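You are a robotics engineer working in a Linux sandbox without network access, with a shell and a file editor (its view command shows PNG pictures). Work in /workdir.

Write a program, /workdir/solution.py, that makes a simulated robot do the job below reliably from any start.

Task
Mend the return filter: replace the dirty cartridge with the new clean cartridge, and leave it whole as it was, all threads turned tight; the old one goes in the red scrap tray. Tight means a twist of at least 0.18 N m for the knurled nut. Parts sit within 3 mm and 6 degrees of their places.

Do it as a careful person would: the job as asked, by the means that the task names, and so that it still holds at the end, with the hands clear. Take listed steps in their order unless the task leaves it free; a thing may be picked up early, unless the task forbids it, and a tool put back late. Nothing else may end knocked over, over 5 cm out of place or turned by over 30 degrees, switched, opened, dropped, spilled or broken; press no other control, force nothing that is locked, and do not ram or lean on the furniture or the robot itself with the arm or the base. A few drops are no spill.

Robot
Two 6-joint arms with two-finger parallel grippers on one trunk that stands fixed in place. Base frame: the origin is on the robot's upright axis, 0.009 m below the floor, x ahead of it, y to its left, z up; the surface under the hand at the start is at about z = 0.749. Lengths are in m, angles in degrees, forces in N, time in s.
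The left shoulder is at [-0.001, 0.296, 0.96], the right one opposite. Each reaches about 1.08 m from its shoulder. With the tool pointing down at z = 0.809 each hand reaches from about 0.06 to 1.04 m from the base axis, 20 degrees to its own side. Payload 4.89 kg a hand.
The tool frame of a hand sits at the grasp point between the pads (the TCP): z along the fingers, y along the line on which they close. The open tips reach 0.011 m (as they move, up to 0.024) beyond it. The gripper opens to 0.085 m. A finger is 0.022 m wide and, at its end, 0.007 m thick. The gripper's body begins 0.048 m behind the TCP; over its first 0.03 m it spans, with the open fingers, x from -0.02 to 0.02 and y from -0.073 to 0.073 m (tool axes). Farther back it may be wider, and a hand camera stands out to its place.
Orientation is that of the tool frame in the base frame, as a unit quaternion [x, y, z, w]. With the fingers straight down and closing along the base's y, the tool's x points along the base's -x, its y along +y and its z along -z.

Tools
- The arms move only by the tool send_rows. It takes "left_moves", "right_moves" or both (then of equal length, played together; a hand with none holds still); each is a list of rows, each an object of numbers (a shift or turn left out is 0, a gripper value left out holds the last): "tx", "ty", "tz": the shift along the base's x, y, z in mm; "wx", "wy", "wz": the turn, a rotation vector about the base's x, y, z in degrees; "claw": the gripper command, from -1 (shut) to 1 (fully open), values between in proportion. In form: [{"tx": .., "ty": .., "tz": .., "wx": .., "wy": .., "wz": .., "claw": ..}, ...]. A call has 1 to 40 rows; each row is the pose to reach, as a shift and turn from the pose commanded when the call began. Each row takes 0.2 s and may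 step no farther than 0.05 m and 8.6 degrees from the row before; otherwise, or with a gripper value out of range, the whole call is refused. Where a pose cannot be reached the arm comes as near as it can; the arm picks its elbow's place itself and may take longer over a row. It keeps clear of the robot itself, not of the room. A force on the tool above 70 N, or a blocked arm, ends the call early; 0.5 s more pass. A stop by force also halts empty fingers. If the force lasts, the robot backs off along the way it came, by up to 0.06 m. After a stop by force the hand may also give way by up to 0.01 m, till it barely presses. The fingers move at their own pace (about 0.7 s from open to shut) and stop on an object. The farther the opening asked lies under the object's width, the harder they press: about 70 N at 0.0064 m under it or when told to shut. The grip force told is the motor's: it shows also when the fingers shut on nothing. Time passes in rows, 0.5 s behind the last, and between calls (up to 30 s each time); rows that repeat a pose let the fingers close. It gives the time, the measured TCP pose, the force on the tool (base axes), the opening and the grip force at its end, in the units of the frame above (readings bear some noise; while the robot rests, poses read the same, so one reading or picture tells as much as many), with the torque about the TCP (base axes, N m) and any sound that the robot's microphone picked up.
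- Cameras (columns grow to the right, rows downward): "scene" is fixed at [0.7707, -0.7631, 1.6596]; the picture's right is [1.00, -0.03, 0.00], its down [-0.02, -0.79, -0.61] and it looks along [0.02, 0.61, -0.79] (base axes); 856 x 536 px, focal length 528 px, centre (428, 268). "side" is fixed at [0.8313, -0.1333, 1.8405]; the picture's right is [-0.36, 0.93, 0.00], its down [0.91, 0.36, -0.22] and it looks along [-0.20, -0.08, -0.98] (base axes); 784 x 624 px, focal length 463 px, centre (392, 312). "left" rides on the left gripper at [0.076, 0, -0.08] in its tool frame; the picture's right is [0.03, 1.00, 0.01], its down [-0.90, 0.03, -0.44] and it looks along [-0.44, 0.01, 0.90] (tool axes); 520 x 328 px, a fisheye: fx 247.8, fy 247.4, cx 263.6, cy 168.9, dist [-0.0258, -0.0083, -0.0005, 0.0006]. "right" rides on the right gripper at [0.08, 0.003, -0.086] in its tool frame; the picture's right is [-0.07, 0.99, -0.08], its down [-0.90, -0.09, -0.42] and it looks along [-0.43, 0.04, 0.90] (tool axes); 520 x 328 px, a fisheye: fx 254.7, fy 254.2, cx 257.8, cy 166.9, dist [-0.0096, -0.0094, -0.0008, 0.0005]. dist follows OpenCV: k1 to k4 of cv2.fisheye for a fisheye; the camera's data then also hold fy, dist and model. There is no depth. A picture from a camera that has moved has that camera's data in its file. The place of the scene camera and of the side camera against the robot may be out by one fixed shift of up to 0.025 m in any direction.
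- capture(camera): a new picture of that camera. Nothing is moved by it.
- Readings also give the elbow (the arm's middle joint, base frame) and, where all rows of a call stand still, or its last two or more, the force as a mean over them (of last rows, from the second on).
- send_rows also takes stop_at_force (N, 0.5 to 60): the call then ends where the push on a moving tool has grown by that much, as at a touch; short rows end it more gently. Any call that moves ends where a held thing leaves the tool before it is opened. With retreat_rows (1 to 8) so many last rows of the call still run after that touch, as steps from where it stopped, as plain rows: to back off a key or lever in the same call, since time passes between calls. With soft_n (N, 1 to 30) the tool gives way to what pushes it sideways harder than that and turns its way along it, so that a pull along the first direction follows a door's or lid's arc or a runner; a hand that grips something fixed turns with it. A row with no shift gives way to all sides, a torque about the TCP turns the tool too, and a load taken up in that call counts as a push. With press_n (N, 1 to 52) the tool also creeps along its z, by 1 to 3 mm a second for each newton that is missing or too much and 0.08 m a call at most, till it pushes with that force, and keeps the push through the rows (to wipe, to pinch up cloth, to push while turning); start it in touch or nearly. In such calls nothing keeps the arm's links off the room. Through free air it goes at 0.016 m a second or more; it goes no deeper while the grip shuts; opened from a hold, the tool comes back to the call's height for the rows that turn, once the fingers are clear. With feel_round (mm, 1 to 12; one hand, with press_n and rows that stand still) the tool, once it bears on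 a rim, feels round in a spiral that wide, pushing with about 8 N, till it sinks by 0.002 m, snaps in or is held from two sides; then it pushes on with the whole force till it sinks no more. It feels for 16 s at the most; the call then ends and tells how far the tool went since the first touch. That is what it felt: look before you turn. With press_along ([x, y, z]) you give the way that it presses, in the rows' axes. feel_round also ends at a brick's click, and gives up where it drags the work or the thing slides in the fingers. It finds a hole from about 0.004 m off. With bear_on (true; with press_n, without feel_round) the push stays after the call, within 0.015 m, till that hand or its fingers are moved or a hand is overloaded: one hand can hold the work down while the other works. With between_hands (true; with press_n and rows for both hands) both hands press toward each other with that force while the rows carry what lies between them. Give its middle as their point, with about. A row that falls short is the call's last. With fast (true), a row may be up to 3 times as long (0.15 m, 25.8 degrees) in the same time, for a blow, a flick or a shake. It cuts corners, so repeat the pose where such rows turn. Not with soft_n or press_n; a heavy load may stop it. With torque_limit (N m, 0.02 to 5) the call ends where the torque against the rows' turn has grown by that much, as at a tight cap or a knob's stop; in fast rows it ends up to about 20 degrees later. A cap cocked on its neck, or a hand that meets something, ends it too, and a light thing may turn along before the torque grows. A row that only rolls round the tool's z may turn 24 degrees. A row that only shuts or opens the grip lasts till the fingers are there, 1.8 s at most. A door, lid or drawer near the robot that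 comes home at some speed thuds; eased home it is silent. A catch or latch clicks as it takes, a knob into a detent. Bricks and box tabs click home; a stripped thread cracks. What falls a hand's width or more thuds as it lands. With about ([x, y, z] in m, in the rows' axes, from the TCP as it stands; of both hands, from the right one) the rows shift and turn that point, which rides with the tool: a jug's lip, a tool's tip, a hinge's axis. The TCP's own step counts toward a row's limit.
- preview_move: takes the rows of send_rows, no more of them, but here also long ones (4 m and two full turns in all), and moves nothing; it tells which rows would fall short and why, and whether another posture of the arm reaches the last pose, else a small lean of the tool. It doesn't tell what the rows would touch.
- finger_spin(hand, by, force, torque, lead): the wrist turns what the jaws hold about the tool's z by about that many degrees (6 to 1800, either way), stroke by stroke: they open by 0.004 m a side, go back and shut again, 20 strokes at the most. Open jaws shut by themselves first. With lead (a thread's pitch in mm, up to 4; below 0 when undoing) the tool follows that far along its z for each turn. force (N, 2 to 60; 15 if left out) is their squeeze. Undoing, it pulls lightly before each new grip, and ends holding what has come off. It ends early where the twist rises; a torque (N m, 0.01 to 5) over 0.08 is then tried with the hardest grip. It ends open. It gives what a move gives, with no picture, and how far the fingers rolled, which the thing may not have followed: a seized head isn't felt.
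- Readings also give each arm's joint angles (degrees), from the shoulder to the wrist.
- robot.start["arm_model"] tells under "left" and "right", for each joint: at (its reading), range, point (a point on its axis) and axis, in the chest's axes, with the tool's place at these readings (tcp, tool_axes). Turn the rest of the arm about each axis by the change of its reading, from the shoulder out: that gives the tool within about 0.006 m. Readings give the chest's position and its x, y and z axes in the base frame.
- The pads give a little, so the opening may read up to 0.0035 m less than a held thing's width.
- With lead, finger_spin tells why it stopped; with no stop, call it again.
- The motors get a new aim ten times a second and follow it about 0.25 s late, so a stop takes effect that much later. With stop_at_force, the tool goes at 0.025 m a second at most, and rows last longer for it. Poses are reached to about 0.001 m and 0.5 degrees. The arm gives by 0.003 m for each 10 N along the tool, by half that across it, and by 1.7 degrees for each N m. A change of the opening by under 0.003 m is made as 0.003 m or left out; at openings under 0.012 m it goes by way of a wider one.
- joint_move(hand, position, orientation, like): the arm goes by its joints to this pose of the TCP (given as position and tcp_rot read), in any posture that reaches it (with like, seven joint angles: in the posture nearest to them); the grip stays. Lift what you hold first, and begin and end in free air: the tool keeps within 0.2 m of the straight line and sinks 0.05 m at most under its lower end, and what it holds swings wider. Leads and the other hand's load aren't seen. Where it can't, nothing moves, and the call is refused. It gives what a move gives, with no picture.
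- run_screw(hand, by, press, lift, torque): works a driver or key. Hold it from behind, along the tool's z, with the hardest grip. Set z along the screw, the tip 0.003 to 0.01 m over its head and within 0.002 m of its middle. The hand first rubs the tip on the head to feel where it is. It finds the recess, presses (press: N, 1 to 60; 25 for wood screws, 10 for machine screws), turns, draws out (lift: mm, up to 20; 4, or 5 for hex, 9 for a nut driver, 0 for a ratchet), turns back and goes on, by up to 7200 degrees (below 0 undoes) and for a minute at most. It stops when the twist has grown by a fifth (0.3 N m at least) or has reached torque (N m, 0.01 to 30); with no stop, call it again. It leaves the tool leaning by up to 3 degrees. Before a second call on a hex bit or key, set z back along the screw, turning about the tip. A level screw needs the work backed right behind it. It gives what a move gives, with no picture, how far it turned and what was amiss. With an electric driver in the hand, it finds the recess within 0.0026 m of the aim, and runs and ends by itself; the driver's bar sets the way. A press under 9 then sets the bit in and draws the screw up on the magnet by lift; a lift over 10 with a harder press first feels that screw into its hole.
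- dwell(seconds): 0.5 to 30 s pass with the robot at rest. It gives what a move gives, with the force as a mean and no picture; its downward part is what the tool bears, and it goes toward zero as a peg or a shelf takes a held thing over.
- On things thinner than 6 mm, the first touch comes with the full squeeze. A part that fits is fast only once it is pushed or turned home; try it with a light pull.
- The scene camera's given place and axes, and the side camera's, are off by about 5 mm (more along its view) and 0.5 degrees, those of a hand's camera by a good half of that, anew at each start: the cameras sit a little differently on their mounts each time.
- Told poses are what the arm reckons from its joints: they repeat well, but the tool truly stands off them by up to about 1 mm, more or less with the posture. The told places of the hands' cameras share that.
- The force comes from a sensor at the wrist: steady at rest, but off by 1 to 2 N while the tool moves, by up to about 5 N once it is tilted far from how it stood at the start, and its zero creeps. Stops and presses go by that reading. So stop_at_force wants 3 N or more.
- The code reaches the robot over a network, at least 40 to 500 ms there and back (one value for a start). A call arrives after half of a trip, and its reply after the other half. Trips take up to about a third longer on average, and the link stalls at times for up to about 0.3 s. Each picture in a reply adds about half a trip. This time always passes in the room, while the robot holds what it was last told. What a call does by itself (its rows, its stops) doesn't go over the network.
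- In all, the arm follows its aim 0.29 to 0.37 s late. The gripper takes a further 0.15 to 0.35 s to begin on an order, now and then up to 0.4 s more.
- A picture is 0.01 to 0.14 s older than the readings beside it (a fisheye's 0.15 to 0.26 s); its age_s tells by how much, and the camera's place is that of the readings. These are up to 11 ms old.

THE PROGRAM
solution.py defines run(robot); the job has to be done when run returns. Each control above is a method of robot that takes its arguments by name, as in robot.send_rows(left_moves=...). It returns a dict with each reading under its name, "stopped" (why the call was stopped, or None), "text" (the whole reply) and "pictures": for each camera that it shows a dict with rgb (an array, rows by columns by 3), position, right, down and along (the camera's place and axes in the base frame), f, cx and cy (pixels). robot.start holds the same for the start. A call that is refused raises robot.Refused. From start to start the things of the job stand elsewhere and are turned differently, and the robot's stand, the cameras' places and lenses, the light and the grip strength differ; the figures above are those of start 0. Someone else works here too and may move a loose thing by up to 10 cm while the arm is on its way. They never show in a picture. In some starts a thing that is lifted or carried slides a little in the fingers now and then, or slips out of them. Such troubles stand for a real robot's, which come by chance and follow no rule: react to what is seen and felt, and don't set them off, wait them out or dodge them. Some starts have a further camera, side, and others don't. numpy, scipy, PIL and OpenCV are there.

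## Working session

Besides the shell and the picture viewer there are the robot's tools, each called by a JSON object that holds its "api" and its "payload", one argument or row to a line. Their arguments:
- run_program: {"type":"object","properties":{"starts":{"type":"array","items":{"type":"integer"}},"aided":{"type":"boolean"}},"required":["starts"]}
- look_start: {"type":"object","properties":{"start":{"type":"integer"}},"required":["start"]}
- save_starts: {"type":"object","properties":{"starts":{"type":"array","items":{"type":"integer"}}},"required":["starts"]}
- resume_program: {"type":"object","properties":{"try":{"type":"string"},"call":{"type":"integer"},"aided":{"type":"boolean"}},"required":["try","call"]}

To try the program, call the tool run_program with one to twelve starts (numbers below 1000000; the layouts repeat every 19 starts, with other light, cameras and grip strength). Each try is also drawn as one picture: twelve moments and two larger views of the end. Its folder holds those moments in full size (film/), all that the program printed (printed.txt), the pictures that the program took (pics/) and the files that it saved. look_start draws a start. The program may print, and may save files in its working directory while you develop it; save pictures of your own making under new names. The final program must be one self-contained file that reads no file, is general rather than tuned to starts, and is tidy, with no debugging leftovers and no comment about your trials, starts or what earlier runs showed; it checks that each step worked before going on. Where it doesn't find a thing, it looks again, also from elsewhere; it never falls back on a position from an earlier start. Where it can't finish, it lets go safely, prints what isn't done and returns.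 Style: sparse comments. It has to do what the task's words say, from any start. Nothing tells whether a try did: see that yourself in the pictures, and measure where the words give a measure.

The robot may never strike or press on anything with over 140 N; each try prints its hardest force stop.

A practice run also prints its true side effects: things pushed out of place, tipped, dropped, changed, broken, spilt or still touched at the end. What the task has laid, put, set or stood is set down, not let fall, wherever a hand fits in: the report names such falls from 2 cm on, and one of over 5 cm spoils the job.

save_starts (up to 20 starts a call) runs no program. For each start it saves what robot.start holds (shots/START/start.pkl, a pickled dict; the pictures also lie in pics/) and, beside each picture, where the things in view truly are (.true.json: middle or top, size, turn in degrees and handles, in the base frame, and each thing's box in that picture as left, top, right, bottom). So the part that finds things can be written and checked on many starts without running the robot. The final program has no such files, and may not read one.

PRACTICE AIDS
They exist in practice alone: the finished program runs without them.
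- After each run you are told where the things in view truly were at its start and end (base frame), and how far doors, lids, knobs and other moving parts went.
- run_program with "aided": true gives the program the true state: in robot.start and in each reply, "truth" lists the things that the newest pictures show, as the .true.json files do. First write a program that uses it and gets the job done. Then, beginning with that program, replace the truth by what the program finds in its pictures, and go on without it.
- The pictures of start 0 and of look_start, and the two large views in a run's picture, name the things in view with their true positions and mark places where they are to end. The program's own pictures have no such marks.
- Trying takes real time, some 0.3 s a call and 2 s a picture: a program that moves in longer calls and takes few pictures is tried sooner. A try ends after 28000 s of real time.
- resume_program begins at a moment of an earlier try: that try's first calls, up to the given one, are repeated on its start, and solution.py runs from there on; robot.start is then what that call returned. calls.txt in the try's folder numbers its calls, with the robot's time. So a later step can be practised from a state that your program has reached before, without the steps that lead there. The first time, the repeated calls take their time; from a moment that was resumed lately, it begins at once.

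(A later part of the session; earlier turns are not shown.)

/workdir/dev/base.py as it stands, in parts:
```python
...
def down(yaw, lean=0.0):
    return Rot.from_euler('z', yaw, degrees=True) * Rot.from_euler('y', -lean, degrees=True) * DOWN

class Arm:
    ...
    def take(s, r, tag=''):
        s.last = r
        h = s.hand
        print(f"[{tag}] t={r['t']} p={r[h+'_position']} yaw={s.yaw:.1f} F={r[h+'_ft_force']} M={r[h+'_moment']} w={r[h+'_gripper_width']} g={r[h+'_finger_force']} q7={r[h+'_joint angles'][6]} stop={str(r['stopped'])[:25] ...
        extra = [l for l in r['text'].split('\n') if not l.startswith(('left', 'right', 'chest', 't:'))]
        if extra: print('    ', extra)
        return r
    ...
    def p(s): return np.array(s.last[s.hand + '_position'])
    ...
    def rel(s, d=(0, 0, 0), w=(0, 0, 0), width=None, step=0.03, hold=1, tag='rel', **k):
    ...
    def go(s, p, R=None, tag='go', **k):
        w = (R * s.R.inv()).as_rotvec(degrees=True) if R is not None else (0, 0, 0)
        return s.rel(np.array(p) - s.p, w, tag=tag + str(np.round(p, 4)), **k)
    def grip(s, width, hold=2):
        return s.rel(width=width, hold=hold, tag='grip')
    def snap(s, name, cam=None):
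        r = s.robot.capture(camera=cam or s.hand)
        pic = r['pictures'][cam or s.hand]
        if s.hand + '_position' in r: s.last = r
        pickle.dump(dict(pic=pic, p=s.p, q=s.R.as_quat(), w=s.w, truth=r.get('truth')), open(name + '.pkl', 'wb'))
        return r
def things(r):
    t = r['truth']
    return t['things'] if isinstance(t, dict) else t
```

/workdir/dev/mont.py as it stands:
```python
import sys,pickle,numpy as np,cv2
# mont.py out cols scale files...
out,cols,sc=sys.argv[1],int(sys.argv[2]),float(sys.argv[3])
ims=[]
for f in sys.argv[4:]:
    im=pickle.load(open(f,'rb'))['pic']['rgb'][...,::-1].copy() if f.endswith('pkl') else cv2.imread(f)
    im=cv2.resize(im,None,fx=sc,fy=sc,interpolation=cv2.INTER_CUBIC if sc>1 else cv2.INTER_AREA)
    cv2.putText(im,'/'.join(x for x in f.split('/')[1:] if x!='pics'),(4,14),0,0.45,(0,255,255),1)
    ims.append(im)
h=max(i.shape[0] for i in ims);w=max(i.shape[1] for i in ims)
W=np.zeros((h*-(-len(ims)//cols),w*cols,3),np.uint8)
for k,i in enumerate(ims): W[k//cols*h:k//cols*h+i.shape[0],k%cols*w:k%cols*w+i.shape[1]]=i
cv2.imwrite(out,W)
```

```bash
cd /workdir; R=runs/004_start0; grep -v "^\[go" $R/printed.txt | sed 's/the force on the tool changed.*//' | cut -c1-200 | head -70
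```

```text
[grip] t=449.4 p=[0.7416, -0.179, 0.8891] yaw=-50.9 F=[1.3, 0.0, 8.5] M=[-0.02, 0.07, 0.03] w=0.0304 g=1.3 q7=59.8 stop=stopped in row 1 (right h
     ['stops so far: 1, the hardest at 72 N', 'stopped in row 1 (right hand): the force on the tool passed its limit at 72 N (the readings are from after the stop); the commanded pose is now the measu
[rel] t=451.2 p=[0.7402, -0.1799, 0.8895] yaw=-50.9 F=[-3.1, -2.4, 4.0] M=[0.02, 0.08, -0.05] w=0.0236 g=66.8 q7=59.8 stop=None
     ['stops so far: 1, the hardest at 72 N']
[rel] t=453.1 p=[0.7404, -0.1795, 0.9091] yaw=-50.9 F=[0.1, 0.2, -2.9] M=[-0.03, 0.03, -0.01] w=0.0236 g=65.7 q7=59.7 stop=None
     ['stops so far: 1, the hardest at 72 N']
       filter bowl [0.738, -0.179, 0.796] -51.0 0 [0.757, 0.834]
     ['stops so far: 1, the hardest at 72 N']
     ['stops so far: 2, the hardest at 85 N', 'stopped in row 3 (right hand): the force on the tool passed its limit at 85 N (the readings are from after the stop); the commanded pose is now the measu
[rel] t=457.9 p=[0.6453, -0.0591, 0.9062] yaw=-51.0 F=[0.9, -0.4, 0.3] M=[0.0, 0.04, 0.0] w=0.0236 g=66.8 q7=71.5 stop=stopped in row 3 (right h
     ['stops so far: 2, the hardest at 85 N', "stopped in row 3 (right hand): 
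[grip] t=459.6 p=[0.6453, -0.0592, 0.9062] yaw=-51.0 F=[0.3, -0.5, -0.2] M=[0.07, 0.05, -0.02] w=0.0395 g=0.0 q7=71.5 stop=None
     ['stops so far: 2, the hardest at 85 N']
     ['stops so far: 2, the hardest at 85 N']
     ['stops so far: 2, the hardest at 85 N']
     ['stops so far: 2, the hardest at 85 N']
     ['stops so far: 2, the hardest at 85 N']
     ['stops so far: 2, the hardest at 85 N']
[grip] t=472.6 p=[0.735, -0.1764, 0.8463] yaw=135.0 F=[0.9, -0.3, 0.1] M=[0.07, 0.13, -0.02] w=0.0 g=55.8 q7=-121.4 stop=None
     ['stops so far: 2, the hardest at 85 N']
[rel] t=473.9 p=[0.7351, -0.1765, 0.8503] yaw=135.0 F=[-0.3, 0.0, -0.5] M=[0.01, -0.05, 0.01] w=0.0 g=55.9 q7=-121.4 stop=None
     ['stops so far: 2, the hardest at 85 N']
[rel] t=477.8 p=[0.735, -0.1764, 0.92] yaw=135.0 F=[0.4, 0.6, -0.6] M=[-0.07, 0.03, -0.06] w=0.0 g=56.0 q7=-121.4 stop=None
     ['stops so far: 2, the hardest at 85 N']
       filter bowl [0.646, -0.064, 0.796] -51.0 0 [0.757, 0.834]
[rel] t=479.1 p=[0.7349, -0.1769, 0.9298] yaw=135.0 F=[0.6, -0.1, -0.9] M=[0.01, 0.05, -0.04] w=0.0 g=56.2 q7=-121.4 stop=None
     ['stops so far: 2, the hardest at 85 N']
     ['stops so far: 2, the hardest at 85 N']
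     ['stops so far: 2, the hardest at 85 N']
[rel] t=487.0 p=[0.9898, -0.4272, 0.821] yaw=135.0 F=[-0.1, -0.4, -0.2] M=[0.07, -0.02, 0.03] w=0.0 g=56.3 q7=-142.1 stop=None
     ['stops so far: 2, the hardest at 85 N']
[-5.1, 65.9, 0.0, 41.5, 124.6, 103.9, -142.1] [0.4468, -0.4481, 1.1341]
[grip] t=489.6 p=[0.9898, -0.4272, 0.8212] yaw=135.0 F=[0.1, -0.4, -0.4] M=[0.06, 0.01, 0.02] w=0.0648 g=0.0 q7=-142.1 stop=None
     ['stops so far: 2, the hardest at 85 N']
[rel] t=490.9 p=[0.9899, -0.427, 0.8809] yaw=135.0 F=[-0.1, -0.6, -0.2] M=[0.1, -0.01, 0.02] w=0.0648 g=0.0 q7=-142.1 stop=None
     ['stops so far: 2, the hardest at 85 N']
     ['stops so far: 2, the hardest at 85 N']
     ['stops so far: 2, the hardest at 85 N']
     ['stops so far: 2, the hardest at 85 N']
     ['stops so far: 2, the hardest at 85 N']
[grip] t=502.8 p=[0.9132, -0.3, 0.8253] yaw=-51.0 F=[0.2, 0.7, 0.6] M=[-0.09, 0.04, -0.01] w=0.0428 g=68.0 q7=50.1 stop=None
     ['stops so far: 2, the hardest at 85 N']
     ['stops so far: 2, the hardest at 85 N']
     ['stops so far: 2, the hardest at 85 N']
       clean cartridge [0.737, -0.179, 0.881] -47.0 0 [0.846, 0.915]
     ['stops so far: 2, the hardest at 85 N']
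     ['stops so far: 2, the hardest at 85 N']
[rel] t=513.3 p=[0.7385, -0.1791, 0.8378] yaw=-51.1 F=[0.7, -0.3, -0.3] M=[0.05, 0.11, -0.01] w=0.0428 g=68.2 q7=59.9 stop=None
     ['stops so far: 2, the hardest at 85 N']
       clean cartridge [0.738, -0.179, 0.803] -47.0 0 [0.769, 0.838]
       filter bowl [0.646, -0.064, 0.796] -51.0 0 [0.757, 0.834]
[grip] t=515.4 p=[0.7386, -0.1791, 0.8377] yaw=-51.1 F=[0.7, -0.2, 0.9] M=[0.04, 0.1, -0.01] w=0.0597 g=0.0 q7=60.0 stop=None
     ['stops so far: 2, the hardest at 85 N']
     ['stops so far: 2, the hardest at 85 N']
       clean cartridge [0.738, -0.179, 0.791] -47.0 0 [0.757, 0.826]
       filter bowl [0.646, -0.064, 0.796] -51.0 0 [0.757, 0.834]
Traceback (most recent call last):
  File "solution.py", line 84, in run
    v = [np.array(t['centre']) for t in things(a.snap('k6')) if 'valve' in t['name']][0] * [1, 1, 0]
        ~~~~~~~~~~~~~~~~~~~~~~~~~~~~~~~~~~~~~~~~~~~~~~~~~~~~~~~~~~~~~~~~~~~~~~~~~~~~~^^^
IndexError: list index out of range
```

```bash
cd /workdir; tail -3 runs/003_start0/calls.txt; sed -n 65p runs/003_start0/calls.txt; head -3 runs/004_start0/printed.txt | cut -c1-150; sed -i "s/('left', 'right', 'chest', 't:')/('left', 'right', 'chest', 't:', 'stops so', 'stopped in row')/" dev/base.py; cat dev/base.py dev/e3.py > solution.py
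```

```text
83 466.4 s capture
84 467.8 s send_rows
85 467.9 s capture
65 443.2 s send_rows
[go[ 0.738  -0.1795  0.91  ]] t=444.7 p=[0.7379, -0.1791, 0.9101] yaw=-50.9 F=[0.8, 0.0, -0.5] M=[0.0, 0.12, -0.01] w=0.0452 g=0.0 q7=59.8 stop=None
[go[ 0.738  -0.1795  0.8695]] t=446.6 p=[0.7386, -0.1794, 0.8864] yaw=-50.9 F=[-4.2, -0.4, 29.1] M=[-0.16, 0.41, -0.02] w=0.0456 g=1.3 q7=59.7 stop=No
[go[ 0.738  -0.1795  0.8695]] t=448.3 p=[0.7391, -0.1791, 0.8855] yaw=-50.9 F=[-10.8, -0.4, 65.3] M=[-0.23, 0.56, -0.03] w=0.0477 g=22.6 q7=59.8 stop=
```

{"api": "resume_program", "payload": {
  "try": "003_start0",
  "call": 84,
  "aided": true
}}

```text
start 0: the program ran to its end; ended at 777 s after 104 calls; force stops 1, the hardest at 97 N; side effects: the hand isn't clear of rf cover; picture: runs/005_start0/film.png
truly, at the start (base frame, m): clean cartridge middle [0.913, -0.3, 0.791], turned -47.0 degrees; filter cover middle [0.74, -0.188, 0.85], turned -47.0 degrees; knurled nut middle [0.696, -0.14, 0.835], turned 72.0 degrees; knurled nut middle [0.784, -0.235, 0.834], turned 86.0 degrees; red scrap tray top [0.993, -0.431, 0.761], turned -47.0 degrees; water jug middle [0.593, -0.327, 0.804], turned 155.0 degrees
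truly, at the end (base frame, m): clean cartridge middle [0.737, -0.179, 0.809], turned -46.0 degrees; bypass valve middle [0.976, -0.378, 0.775], turned 11.0 degrees; filter cover middle [0.738, -0.18, 0.85], turned -51.0 degrees; knurled nut middle [0.697, -0.129, 0.834], turned 177.0 degrees; knurled nut middle [0.794, -0.07, 0.765], turned -93.0 degrees; dirty cartridge middle [0.983, -0.427, 0.783], turned 10.0 degrees; red scrap tray top [0.995, -0.431, 0.761], turned -46.0 degrees; filter bowl middle [0.738, -0.179, 0.796], turned -51.0 degrees; water jug middle [0.593, -0.327, 0.804], turned 155.0 degrees; return filter board middle [0.915, -0.244, 0.753], turned -47.0 degrees; leaflet middle [1.106, -0.027, 0.882], turned -46.0 degrees; red scrap tray middle [0.995, -0.431, 0.773], turned -46.0 degrees
5, 0.8293] yaw=-50.9 F=[0.0, 0.2, -0.2] M=[-0.02, 0.01, -0.02] w=0.0448 g=0.1 q7=71.2 stop=None
[go[ 0.738 -0.026  0.784]] t=592.6 p=[0.7379, -0.0262, 0.7845] yaw=-50.9 F=[1.2, 0.5, -0.1] M=[-0.06, 0.19, -0.02] w=0.0448 g=0.0 q7=71.2 stop=None
[go[ 0.738 -0.026  0.784]] t=593.7 p=[0.7379, -0.0262, 0.7847] yaw=-50.9 F=[0.9, 0.6, -0.3] M=[-0.08, 0.14, -0.01] w=0.0448 g=0.1 q7=71.2 stop=None
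[grip] t=595.6 p=[0.7379, -0.0261, 0.7847] yaw=-50.9 F=[0.9, 0.9, -0.2] M=[-0.12, 0.15, -0.02] w=0.0253 g=70.1 q7=71.2 stop=None
[go[ 0.738 -0.026  0.88 ]] t=597.5 p=[0.7381, -0.0259, 0.8792] yaw=-50.9 F=[0.3, 0.2, -0.7] M=[-0.02, 0.05, -0.01] w=0.0253 g=69.7 q7=71.2 stop=None
[go[ 0.6975 -0.1295  0.88  ]] t=599.2 p=[0.6971, -0.1301, 0.8802] yaw=-50.9 F=[0.0, 0.5, -0.1] M=[-0.06, 0.01, -0.01] w=0.0253 g=70.1 q7=64.4 stop=None
[go[ 0.6975 -0.1295  0.867 ]] t=600.4 p=[0.6979, -0.1284, 0.867] yaw=-50.9 F=[0.4, 0.5, 0.1] M=[-0.08, 0.07, -0.02] w=0.0253 g=69.4 q7=64.4 stop=None
[rel] t=602.3 p=[0.6976, -0.1289, 0.8606] yaw=-50.9 F=[0.0, 0.4, 0.0] M=[-0.07, -0.02, -0.02] w=0.0253 g=69.7 q7=64.4 stop=stopped in row 5 (right h
       knurled nut [0.698, -0.129, 0.841] -110.0 0 [0.833, 0.85]
       knurled nut [0.794, -0.07, 0.765] -93.0 0 [0.757, 0.774]
       filter bowl [0.738, -0.179, 0.796] -51.0 0 [0.757, 0.834]
[spin] t=669.6 p=[0.6974, -0.1291, 0.8576] yaw=-141.8 F=[0.9, -0.3, -0.3] M=[0.05, 0.14, -0.02] w=0.038 g=0.1 q7=155.4 stop=None
     ['fingers rolled: 990.0', 'strokes: 7']
       knurled nut [0.698, -0.129, 0.838] -19.0 0 [0.83, 0.846]
       knurled nut [0.794, -0.07, 0.765] -93.0 0 [0.757, 0.774]
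       filter bowl [0.738, -0.179, 0.796] -51.0 0 [0.757, 0.834]
[spin] t=737.7 p=[0.6986, -0.1282, 0.8551] yaw=-141.8 F=[0.6, 0.1, -0.2] M=[-0.02, 0.11, -0.02] w=0.038 g=0.0 q7=155.5 stop=None
     ['fingers rolled: 900.0', 'strokes: 6']
       knurled nut [0.698, -0.129, 0.835] 160.0 0 [0.827, 0.843]
       knurled nut [0.794, -0.07, 0.765] -93.0 0 [0.757, 0.774]
       filter bowl [0.738, -0.179, 0.796] -51.0 0 [0.757, 0.834]
[spin] t=777.0 p=[0.6967, -0.1286, 0.8544] yaw=-65.0 F=[0.8, 0.5, 0.0] M=[-0.07, 0.12, -0.03] w=0.038 g=0.0 q7=78.7 stop=the twist at the wrist ro
     ['fingers rolled: 308.0', 'strokes: 4', 'stopped: the twist at the wrist rose to the torque asked for']
       knurled nut [0.697, -0.129, 0.834] 177.0 0 [0.826, 0.842]
       knurled nut [0.794, -0.07, 0.765] -93.0 0 [0.757, 0.774]
       filter bowl [0.738, -0.179, 0.796] -51.0 0 [0.757, 0.834]
```

```bash
cd /workdir; R=runs/$(ls runs | tail -1); echo $R; grep -v "^\[go" $R/printed.txt | cut -c1-170 | head -62
```

```text
runs/005_start0
[grip] t=473.6 p=[0.7391, -0.183, 0.9031] yaw=-176.1 F=[-0.1, 0.7, -0.1] M=[-0.09, -0.01, -0.02] w=0.0 g=49.4 q7=-175.2 stop=None
[rel] t=474.9 p=[0.7393, -0.1832, 0.9065] yaw=-176.1 F=[0.8, 0.5, 0.0] M=[-0.07, 0.11, -0.02] w=0.0 g=49.1 q7=-175.2 stop=None
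[rel] t=476.8 p=[0.7389, -0.1829, 0.9268] yaw=-176.1 F=[0.2, 0.0, -0.4] M=[0.01, 0.03, -0.03] w=0.0 g=49.3 q7=-175.2 stop=None
       bypass valve [0.738, -0.18, 0.846] -51.0 0 [0.833, 0.859]
       dirty cartridge [0.738, -0.18, 0.809] -51.0 0 [0.775, 0.843]
       filter bowl [0.738, -0.179, 0.796] -51.0 0 [0.757, 0.834]
[rel] t=483.9 p=[0.6377, -0.0551, 0.7807] yaw=-176.1 F=[-0.1, 0.2, 2.9] M=[-0.05, 0.05, -0.02] w=0.0 g=49.4 q7=-162.7 stop=None
[grip] t=485.8 p=[0.6374, -0.0552, 0.7798] yaw=-176.1 F=[0.2, 0.7, 0.1] M=[-0.08, 0.04, -0.01] w=0.0401 g=0.1 q7=-162.7 stop=None
       bypass valve [0.738, -0.18, 0.846] -51.0 0 [0.833, 0.859]
[grip] t=500.6 p=[0.7353, -0.1765, 0.8466] yaw=135.3 F=[0.8, 0.2, 0.1] M=[0.0, 0.11, -0.03] w=0.0428 g=68.5 q7=-121.7 stop=None
[rel] t=501.9 p=[0.7352, -0.1766, 0.8498] yaw=135.3 F=[0.7, 0.9, -2.2] M=[-0.09, 0.07, -0.06] w=0.0428 g=68.2 q7=-121.7 stop=None
[rel] t=505.8 p=[0.7353, -0.1761, 0.9206] yaw=135.3 F=[0.8, 0.2, -2.3] M=[-0.02, 0.1, -0.05] w=0.0428 g=68.1 q7=-121.7 stop=None
       dirty cartridge [0.738, -0.179, 0.883] -51.0 0 [0.848, 0.917]
       filter bowl [0.738, -0.179, 0.796] -51.0 0 [0.757, 0.834]
[rel] t=507.1 p=[0.7353, -0.1764, 0.9304] yaw=135.3 F=[0.7, 0.2, -2.0] M=[-0.01, 0.09, -0.05] w=0.0428 g=68.0 q7=-121.7 stop=None
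[rel] t=514.1 p=[0.9908, -0.4282, 0.8334] yaw=135.3 F=[0.5, -1.0, 0.2] M=[0.14, 0.15, 0.0] w=0.0428 g=68.4 q7=-142.6 stop=stopped in row 7 (right h
[-5.2, 65.2, 0.0, 41.1, 123.6, 103.9, -142.6] [0.4449, -0.4481, 1.138]
[grip] t=516.2 p=[0.9908, -0.4282, 0.8334] yaw=135.3 F=[0.9, -0.6, -0.2] M=[0.09, 0.11, -0.01] w=0.0648 g=0.0 q7=-142.6 stop=None
[rel] t=517.5 p=[0.9903, -0.4281, 0.8933] yaw=135.3 F=[0.2, 0.1, -0.4] M=[-0.01, 0.03, -0.01] w=0.0648 g=0.0 q7=-142.6 stop=None
       dirty cartridge [0.994, -0.431, 0.796] -51.0 0 [0.761, 0.83]
[grip] t=529.6 p=[0.9134, -0.3004, 0.8265] yaw=-51.0 F=[0.4, 0.4, -0.6] M=[-0.02, 0.07, -0.02] w=0.0428 g=67.7 q7=50.1 stop=None
       clean cartridge [0.737, -0.179, 0.88] -47.0 0 [0.845, 0.914]
[rel] t=540.0 p=[0.739, -0.1794, 0.844] yaw=-51.1 F=[0.4, 0.0, 0.6] M=[-0.02, 0.02, -0.01] w=0.0428 g=67.8 q7=59.9 stop=stopped in row 15 (right 
       clean cartridge [0.738, -0.179, 0.809] -47.0 0 [0.775, 0.843]
       filter bowl [0.738, -0.179, 0.796] -51.0 0 [0.757, 0.834]
[grip] t=541.9 p=[0.7389, -0.1794, 0.844] yaw=-51.1 F=[0.2, 0.4, 0.0] M=[-0.05, 0.04, -0.01] w=0.0597 g=0.1 q7=59.9 stop=None
       clean cartridge [0.738, -0.179, 0.809] -47.0 0 [0.775, 0.843]
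       filter bowl [0.738, -0.179, 0.796] -51.0 0 [0.757, 0.834]
[grip] t=553.9 p=[0.9929, -0.423, 0.855] yaw=-51.1 F=[-2.2, 3.8, 22.2] M=[0.07, -0.28, -0.05] w=0.0112 g=33.1 q7=42.8 stop=None
[rel] t=563.3 p=[0.7379, -0.1795, 0.867] yaw=-50.8 F=[-0.1, -0.5, 3.3] M=[0.04, 0.14, -0.01] w=0.0 g=60.1 q7=59.6 stop=None
       clean cartridge [0.738, -0.179, 0.809] -47.0 0 [0.775, 0.843]
       bypass valve [0.976, -0.378, 0.775] 8.0 54 [0.752, 0.797]
       filter bowl [0.738, -0.179, 0.796] -51.0 0 [0.757, 0.834]
[grip] t=565.4 p=[0.7383, -0.1792, 0.8652] yaw=-50.8 F=[0.4, 0.3, -0.4] M=[-0.05, 0.08, -0.02] w=0.0448 g=0.0 q7=59.6 stop=None
       clean cartridge [0.738, -0.18, 0.809] -47.0 0 [0.775, 0.843]
       bypass valve [0.976, -0.378, 0.775] 8.0 54 [0.752, 0.797]
       filter bowl [0.738, -0.179, 0.796] -51.0 0 [0.757, 0.834]
[grip] t=573.9 p=[0.9023, -0.1356, 0.8326] yaw=-50.3 F=[-0.3, -0.1, 0.0] M=[-0.07, 0.11, -0.02] w=0.0236 g=69.9 q7=60.3 stop=None
       filter cover [0.738, -0.18, 0.896] -51.0 0 [0.864, 0.928]
[rel] t=583.7 p=[0.7383, -0.1797, 0.8931] yaw=-50.9 F=[0.1, -0.1, 0.4] M=[0.04, 0.04, 0.02] w=0.0236 g=69.8 q7=59.7 stop=stopped in row 19 (right 
       filter cover [0.738, -0.18, 0.85] -51.0 0 [0.818, 0.881]
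       filter bowl [0.738, -0.179, 0.796] -51.0 0 [0.757, 0.834]
[grip] t=585.8 p=[0.7382, -0.1797, 0.8931] yaw=-50.9 F=[-0.1, -0.1, -0.2] M=[-0.01, -0.01, -0.01] w=0.0448 g=0.0 q7=59.7 stop=None
       filter cover [0.738, -0.18, 0.85] -51.0 0 [0.818, 0.881]
       filter bowl [0.738, -0.179, 0.796] -51.0 0 [0.757, 0.834]
[grip] t=595.6 p=[0.7379, -0.0261, 0.7847] yaw=-50.9 F=[0.9, 0.9, -0.2] M=[-0.12, 0.15, -0.02] w=0.0253 g=70.1 q7=71.2 stop=None
[rel] t=602.3 p=[0.6976, -0.1289, 0.8606] yaw=-50.9 F=[0.0, 0.4, 0.0] M=[-0.07, -0.02, -0.02] w=0.0253 g=69.7 q7=64.4 stop=stopped in row 5 (right h
       knurled nut [0.698, -0.129, 0.841] -110.0 0 [0.833, 0.85]
       knurled nut [0.794, -0.07, 0.765] -93.0 0 [0.757, 0.774]
       filter bowl [0.738, -0.179, 0.796] -51.0 0 [0.757, 0.834]
[spin] t=669.6 p=[0.6974, -0.1291, 0.8576] yaw=-141.8 F=[0.9, -0.3, -0.3] M=[0.05, 0.14, -0.02] w=0.038 g=0.1 q7=155.4 stop=None
     ['fingers rolled: 990.0', 'strokes: 7']
       knurled nut [0.698, -0.129, 0.838] -19.0 0 [0.83, 0.846]
       knurled nut [0.794, -0.07, 0.765] -93.0 0 [0.757, 0.774]
       filter bowl [0.738, -0.179, 0.796] -51.0 0 [0.757, 0.834]
[spin] t=737.7 p=[0.6986, -0.1282, 0.8551] yaw=-141.8 F=[0.6, 0.1, -0.2] M=[-0.02, 0.11, -0.02] w=0.038 g=0.0 q7=155.5 stop=None
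     ['fingers rolled: 900.0', 'strokes: 6']
       knurled nut [0.698, -0.129, 0.835] 160.0 0 [0.827, 0.843]
       knurled nut [0.794, -0.07, 0.765] -93.0 0 [0.757, 0.774]
       filter bowl [0.738, -0.179, 0.796] -51.0 0 [0.757, 0.834]
[spin] t=777.0 p=[0.6967, -0.1286, 0.8544] yaw=-65.0 F=[0.8, 0.5, 0.0] M=[-0.07, 0.12, -0.03] w=0.038 g=0.0 q7=78.7 stop=the twist at the wrist ro
     ['fingers rolled: 308.0', 'strokes: 4', 'stopped: the twist at the wrist rose to the torque asked for']
```

```bash
cd /workdir
cat > dev/cam0.py <<'EOF'
import numpy as np, cv2, pickle
from scipy.spatial.transform import Rotation as Rot
class View:
    def __init__(s, d, fix=np.zeros(6)):
        pic=d['pic']; s.pic=pic; s.rgb=pic['rgb']; s.p=np.array(d['p']); s.T=Rot.from_quat(d['q']).as_matrix(); s.set(fix)
    def set(s,fix):
        pic=s.pic
        s.o=np.array(pic['position'])+s.T@fix[:3]
        A=np.array([pic['right'],pic['down'],pic['along']]).T
        s.A=Rot.from_rotvec(s.T@fix[3:]).as_matrix()@A
    def proj(s,P):
        pic=s.pic; c=(np.asarray(P)-s.o)@s.A
        r=np.hypot(c[...,0],c[...,1])+1e-12; t=np.arctan2(r,c[...,2]); k=pic['dist']
        td=t*(1+k[0]*t**2+k[1]*t**4+k[2]*t**6+k[3]*t**8)
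        return np.stack([pic['cx']+pic['f']*td*c[...,0]/r,pic['cy']+pic['fy']*td*c[...,1]/r],-1)
    def ortho(s,c,yaw,hu,hv,res):
        U=np.array([np.cos(yaw),np.sin(yaw),0]);V=np.array([-U[1],U[0],0])
        u,v=np.meshgrid(np.arange(-hu,hu+res/2,res),-np.arange(-hv,hv+res/2,res))
        m=s.proj(c+u[...,None]*U+v[...,None]*V).astype(np.float32)
        return cv2.remap(s.rgb,m[...,0],m[...,1],cv2.INTER_CUBIC)
def load(f,fix=np.zeros(6)): return View(pickle.load(open(f,'rb')),fix)
EOF
cat > dev/cal0.py <<'EOF'
from cam0 import *
from scipy.optimize import least_squares
def bolts(x):
    cx,cy,z,yaw,a,b=x; U=np.array([np.cos(yaw),np.sin(yaw),0]);V=np.array([-U[1],U[0],0])
    return np.array([[cx,cy,z]+i*a*U+j*b*V for i in(-1,1) for j in(-1,1)])
for files,x0 in [([f'../runs/002_start0/{n}.pkl' for n in 'a0 b0 b1 b2 c0 c1 c2 c3'.split()],[.74,-.188,.768,np.radians(-47),.067,.043]),
  ([f'../runs/003_start0/{n}.pkl' for n in 'in0 in1 in2 inn0 inn1 inn2 cov0 cov1 cov4 cov5 n1_parked n1_up'.split()]+[f'../runs/005_start0/{n}.pkl' for n in 'd0 d1'.split()],[.738,-.1795,.768,np.radians(-51),.067,.043])]:
    vs=[load(f) for f in files]; obs=[]
    for vi,v in enumerate(vs):
        g=v.rgb.min(2).astype(float)
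        for bi,q in enumerate(v.proj(bolts(x0))):
            x,y=np.round(q).astype(int); r=14
            if not(r<=x<520-r and r<=y<328-r): continue
            w=g[y-r:y+r+1,x-r:x+r+1]; n,l,st,ce=cv2.connectedComponentsWithStats((w>140).astype(np.uint8))
            ex=np.pi*(0.0048*255/np.linalg.norm(bolts(x0)[bi]-v.o))**2
            for k in range(1,n):
                if 0.5*ex<st[k,4]<1.3*ex and np.hypot(*(ce[k]-r))<9:
                    m=cv2.dilate((l==k).astype(np.uint8),np.ones((3,3)))*np.clip(w-100,0,80); yy,xx=np.mgrid[-r:r+1,-r:r+1]
                    obs.append((vi,bi,x+(m*xx).sum()/m.sum(),y+(m*yy).sum()/m.sum()))
    def res(p):
        for v in vs: v.set(p[6:])
        B=bolts(p[:6]); return np.r_[np.concatenate([vs[a].proj(B[b])-(x,y) for a,b,x,y in obs]),p[6:9]/.003*.3,p[9:]/.005*.3]
    r=least_squares(res,np.r_[x0,np.zeros(6)],loss='soft_l1',f_scale=.5,x_scale=.001)
    np.set_printoptions(precision=4,suppress=True,linewidth=150)
    print(len(obs),r.x,np.degrees(r.x[3]),'rms',np.sqrt(np.mean(r.fun**2)),np.abs(r.fun).max()); print(np.sqrt(np.diag(np.linalg.inv(r.jac.T@r.jac)))*.3)
np.save('fix0.npy',r.x)
EOF
cd dev; python3 cal0.py
```

```text
22 [ 0.7402 -0.188   0.7674 -0.8234  0.0677  0.0433  0.0015  0.0002  0.0001 -0.0035  0.0047 -0.0013] -47.177814232991 rms 0.25458539325282137 1.2016166826740289
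[0.0001 0.0001 0.003  0.0027 0.0002 0.0001 0.0006 0.0006 0.003  0.0017 0.0017 0.0027]
42 [ 0.7387 -0.1795  0.7697 -0.8905  0.0676  0.0431  0.0015  0.0002 -0.0018 -0.0033  0.0036 -0.0023] -51.02092429153487 rms 0.1655087656694067 0.6866464012302345
[0.0001 0.0001 0.0004 0.0013 0.0001 0.0001 0.0005 0.0004 0.0004 0.0014 0.0016 0.0013]
```

```bash
cd /workdir; cat > dev/e4.py <<'EOF'
def show(r, *names):
    for t in things(r):
        if any(k in t['name'] for k in names): print('      ', t['name'], t.get('centre'), t['yaw'], t.get('tilt'), t.get('foot_top_z'))
def run(robot):
    a = Arm(robot, 'right')
    c = np.array([0.7385, -0.1795, 0]); yaw = -51
    U = np.array([np.cos(np.radians(yaw)), np.sin(np.radians(yaw)), 0]); V = np.cross([0, 0, 1], U); Z = np.array([0, 0, 1.])
    a.go(c + Z * 0.91, down(45), width=0.045); a.go(c + Z * 0.91, down(yaw)); a.snap('u0')
    a.go(c + Z * 0.8695, down(yaw)); a.go(c + Z * 0.8695, down(yaw)); a.grip(0); a.snap('v0')
    a.rel([0, 0, 0.004]); a.rel([0, 0, 0.02], step=0.004); show(a.snap('v1'), 'valve', 'dirty', 'bowl')
    for e in (0.001, 0.002, 0.003):
        a.go(c + U * e + Z * 0.885); a.go(c + U * e + Z * 0.885); a.rel([0, 0, -0.02], stop_at_force=6, step=0.002); show(a.snap('t'), 'valve', 'dirty', 'bowl')
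        a.rel([0, 0, 0.015])
    PV = c - U * 0.16
    a.go(c + Z * 0.895); a.go(PV + Z * 0.895); a.snap('v2'); a.go(PV + Z * 0.80); a.rel([0, 0, -0.02], stop_at_force=4, step=0.002)
    a.grip(0.04); a.go(PV + Z * 0.84); a.snap('v3'); a.go(PV + Z * 0.9); show(a.snap('v4'), 'valve')
    a.go(PV - U * 0.06 + Z * 0.90, down(yaw, 40), width=0.085); a.snap('s0'); a.go(PV - U * 0.06 + Z * 0.82); a.snap('s1')
    a.go(PV + Z * 0.92, down(0, 20)); a.go([0.68, -0.0, 0.82], down(-20, 40)); a.snap('s2')
    a.go([0.75, -0.05, 0.93], down(-20, 40)); a.go([0.81, -0.09, 0.84], down(-20, 40)); a.snap('s3')
    a.go([0.81, -0.09, 0.95], down(0, 40)); a.go([0.84, -0.30, 0.95], down(0, 40)); a.go([0.85, -0.31, 0.83], down(0, 40)); a.snap('s4')
    a.go([0.85, -0.31, 0.95]); a.go(c - V * 0.08 + Z * 0.95, down(0, 30)); a.go(c - V * 0.08 + Z * 0.9, down(yaw + 90, 30)); a.snap('s5')
    a.go(c - U * 0.2 + V * 0.08 + Z * 0.95, down(yaw), width=0.0)
    for w in (0.0, 0.025, 0.045, 0.065, 0.085):
        a.go(c - U * 0.2 + V * 0.08 + Z * 0.79, down(yaw), width=w, hold=5); a.rel([0, 0, -0.03], stop_at_force=4, step=0.002); a.snap(f'f{int(w*1000)}')
EOF
cat dev/base.py dev/e4.py > solution.py
```

```text
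(no output)
```

{"api": "resume_program", "payload": {
  "try": "003_start0",
  "call": 84,
  "aided": true
}}

```text
start 0: the program ran to its end; ended at 564 s after 69 calls; force stops 0; side effects: rf board is still touched; picture: runs/006_start0/film.png
truly, at the start (base frame, m): clean cartridge middle [0.913, -0.3, 0.791], turned -47.0 degrees; filter cover middle [0.74, -0.188, 0.85], turned -47.0 degrees; knurled nut middle [0.696, -0.14, 0.835], turned 72.0 degrees; knurled nut middle [0.784, -0.235, 0.834], turned 86.0 degrees; red scrap tray top [0.993, -0.431, 0.761], turned -47.0 degrees; water jug middle [0.593, -0.327, 0.804], turned 155.0 degrees
truly, at the end (base frame, m): clean cartridge middle [0.913, -0.3, 0.791], turned -47.0 degrees; bypass valve middle [0.637, -0.054, 0.77], turned -51.0 degrees; filter cover middle [0.902, -0.136, 0.789], turned -50.0 degrees; knurled nut middle [0.738, -0.026, 0.765], turned -110.0 degrees; knurled nut middle [0.794, -0.07, 0.765], turned -93.0 degrees; dirty cartridge middle [0.738, -0.179, 0.809], turned -50.0 degrees; red scrap tray top [0.993, -0.431, 0.761], turned -47.0 degrees; filter bowl middle [0.738, -0.179, 0.796], turned -51.0 degrees; return filter board middle [0.915, -0.244, 0.753], turned -47.0 degrees; water jug middle [0.593, -0.327, 0.804], turned 155.0 degrees; leaflet middle [1.106, -0.027, 0.882], turned -46.0 degrees
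51 g=0.1 q7=34.1 stop=None
[go[ 0.81 -0.09  0.95]] t=526.5 p=[0.8098, -0.0903, 0.95] yaw=-0.2 F=[-0.5, 0.2, -0.1] M=[-0.01, -0.08, 0.01] w=0.0851 g=0.1 q7=13.7 stop=None
[go[ 0.84 -0.3   0.95]] t=529.0 p=[0.8405, -0.2995, 0.9502] yaw=-0.1 F=[-0.6, 0.1, 0.3] M=[0.02, -0.05, 0.03] w=0.0851 g=0.0 q7=-0.7 stop=None
[go[ 0.85 -0.31  0.83]] t=530.9 p=[0.8498, -0.3106, 0.8297] yaw=0.5 F=[-1.1, 0.0, 0.6] M=[0.01, -0.07, 0.04] w=0.0851 g=0.0 q7=-2.1 stop=None
[go[ 0.85 -0.31  0.95]] t=533.0 p=[0.8497, -0.3095, 0.9508] yaw=0.5 F=[-0.4, 0.3, -0.6] M=[-0.02, -0.12, -0.01] w=0.0851 g=0.1 q7=-2.1 stop=None
[go[ 0.6763 -0.2298  0.95  ]] t=535.3 p=[0.6764, -0.23, 0.9494] yaw=-0.1 F=[-0.2, -0.2, -0.3] M=[0.04, -0.05, 0.04] w=0.0851 g=0.1 q7=5.6 stop=None
[go[ 0.6763 -0.2298  0.9   ]] t=537.2 p=[0.6766, -0.23, 0.9004] yaw=39.0 F=[-1.0, 0.3, 0.4] M=[-0.07, -0.11, -0.03] w=0.0851 g=0.2 q7=-37.1 stop=None
[go[0.6748 0.0263 0.95  ]] t=540.7 p=[0.6742, 0.0263, 0.9497] yaw=-51.3 F=[0.6, 0.4, 0.0] M=[-0.05, 0.1, -0.01] w=0.0 g=56.3 q7=77.2 stop=None
[go[0.6748 0.0263 0.79  ]] t=543.6 p=[0.6749, 0.0266, 0.7905] yaw=-50.8 F=[0.2, 0.4, -0.4] M=[-0.06, 0.06, -0.01] w=0.0 g=55.9 q7=76.5 stop=None
[rel] t=545.7 p=[0.6751, 0.0268, 0.7807] yaw=-50.8 F=[-0.5, 0.3, 1.2] M=[-0.03, 0.02, -0.03] w=0.0 g=56.0 q7=76.5 stop=stopped in row 7 (right h
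[go[0.6748 0.0263 0.79  ]] t=547.8 p=[0.6748, 0.0258, 0.7899] yaw=-50.8 F=[0.1, 0.8, -0.9] M=[-0.11, 0.02, -0.02] w=0.0249 g=0.0 q7=76.5 stop=None
[rel] t=549.9 p=[0.675, 0.0259, 0.7809] yaw=-50.8 F=[0.2, -0.1, 0.2] M=[0.01, 0.05, -0.01] w=0.0249 g=0.0 q7=76.5 stop=stopped in row 7 (right h
[go[0.6748 0.0263 0.79  ]] t=552.0 p=[0.6747, 0.0258, 0.7897] yaw=-51.3 F=[0.0, 0.4, -0.4] M=[-0.05, 0.01, -0.02] w=0.0448 g=0.1 q7=77.0 stop=None
[rel] t=554.1 p=[0.6744, 0.0259, 0.7787] yaw=-51.3 F=[0.2, 0.0, 1.3] M=[-0.01, 0.07, 0.0] w=0.0448 g=0.7 q7=77.0 stop=stopped in row 8 (right h
[go[0.6748 0.0263 0.79  ]] t=556.3 p=[0.6753, 0.0268, 0.7896] yaw=-50.8 F=[0.0, 0.4, -1.0] M=[-0.05, 0.02, -0.02] w=0.0648 g=0.0 q7=76.7 stop=None
[rel] t=558.9 p=[0.6759, 0.0272, 0.7747] yaw=-50.8 F=[0.3, 0.5, 1.1] M=[-0.07, 0.07, -0.01] w=0.0648 g=0.1 q7=76.6 stop=stopped in row 10 (right 
[go[0.6748 0.0263 0.79  ]] t=561.0 p=[0.6741, 0.0258, 0.7896] yaw=-51.3 F=[0.3, -0.5, -0.8] M=[0.07, 0.06, -0.02] w=0.0847 g=0.1 q7=77.0 stop=None
[rel] t=564.2 p=[0.6741, 0.0259, 0.7679] yaw=-51.3 F=[0.1, 0.0, 0.7] M=[-0.02, 0.04, -0.01] w=0.0847 g=0.3 q7=77.0 stop=stopped in row 13 (right
```

```bash
cd /workdir; R=runs/$(ls runs | tail -1); echo $R; grep -v "^\[go\|bowl" $R/printed.txt | cut -c1-130 | head -20;  python3 dev/mont.py pics/z.png 2 1.8 $R/{s1,s2,s3,s4,s5,v2}.pkl
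```

```text
runs/006_start0
[grip] t=479.1 p=[0.7396, -0.1796, 0.8702] yaw=-51.1 F=[0.7, -0.1, 0.2] M=[0.02, 0.09, -0.03] w=0.0236 g=69.5 q7=59.8 stop=None
[rel] t=480.4 p=[0.7394, -0.1798, 0.8741] yaw=-51.1 F=[0.7, 0.3, -1.4] M=[-0.04, 0.11, -0.03] w=0.0236 g=69.6 q7=59.8 stop=None
[rel] t=482.3 p=[0.7389, -0.1796, 0.8939] yaw=-51.1 F=[0.7, 0.4, -0.7] M=[-0.06, 0.1, -0.03] w=0.0236 g=70.1 q7=59.8 stop=None
       bypass valve [0.739, -0.179, 0.87] -51.0 0 [0.857, 0.883]
       dirty cartridge [0.739, -0.179, 0.809] -51.0 0 [0.775, 0.843]
[rel] t=487.5 p=[0.7392, -0.1795, 0.8702] yaw=-51.1 F=[0.1, 0.1, 0.4] M=[-0.03, 0.02, -0.01] w=0.0236 g=70.1 q7=59.8 stop=stopped 
       bypass valve [0.739, -0.179, 0.846] -51.0 0 [0.833, 0.859]
       dirty cartridge [0.739, -0.179, 0.809] -51.0 0 [0.775, 0.843]
[rel] t=488.8 p=[0.7393, -0.1794, 0.8851] yaw=-51.1 F=[0.2, 1.0, -1.1] M=[-0.14, 0.04, -0.03] w=0.0236 g=69.9 q7=59.8 stop=None
[rel] t=493.7 p=[0.7393, -0.1803, 0.8702] yaw=-51.1 F=[0.4, -0.1, 1.5] M=[0.0, 0.08, -0.01] w=0.0236 g=69.6 q7=59.8 stop=stopped i
       bypass valve [0.739, -0.18, 0.846] -51.0 0 [0.833, 0.859]
       dirty cartridge [0.739, -0.179, 0.809] -51.0 0 [0.775, 0.843]
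[rel] t=495.0 p=[0.7393, -0.1805, 0.8853] yaw=-51.1 F=[0.5, 0.6, -1.3] M=[-0.08, 0.08, -0.02] w=0.0236 g=69.8 q7=59.8 stop=None
[rel] t=499.9 p=[0.7407, -0.1814, 0.8706] yaw=-51.1 F=[-0.4, 1.3, 1.5] M=[0.01, 0.17, -0.01] w=0.0236 g=69.7 q7=59.6 stop=stopped 
       bypass valve [0.74, -0.181, 0.847] -51.0 0 [0.834, 0.86]
       dirty cartridge [0.739, -0.18, 0.809] -51.0 1 [0.775, 0.844]
[rel] t=501.2 p=[0.7402, -0.1825, 0.8853] yaw=-51.1 F=[0.6, 0.1, -1.5] M=[0.01, 0.1, -0.02] w=0.0236 g=69.5 q7=59.6 stop=None
[rel] t=508.1 p=[0.6376, -0.0549, 0.7938] yaw=-51.1 F=[-0.1, -0.1, 0.0] M=[0.02, -0.01, -0.01] w=0.0236 g=69.6 q7=72.0 stop=stoppe
[grip] t=509.8 p=[0.6376, -0.0549, 0.7938] yaw=-51.1 F=[-0.2, -0.1, -0.6] M=[0.03, -0.02, -0.02] w=0.0401 g=0.2 q7=72.0 stop=None
       bypass valve [0.637, -0.054, 0.77] -51.0 0 [0.757, 0.782]
```

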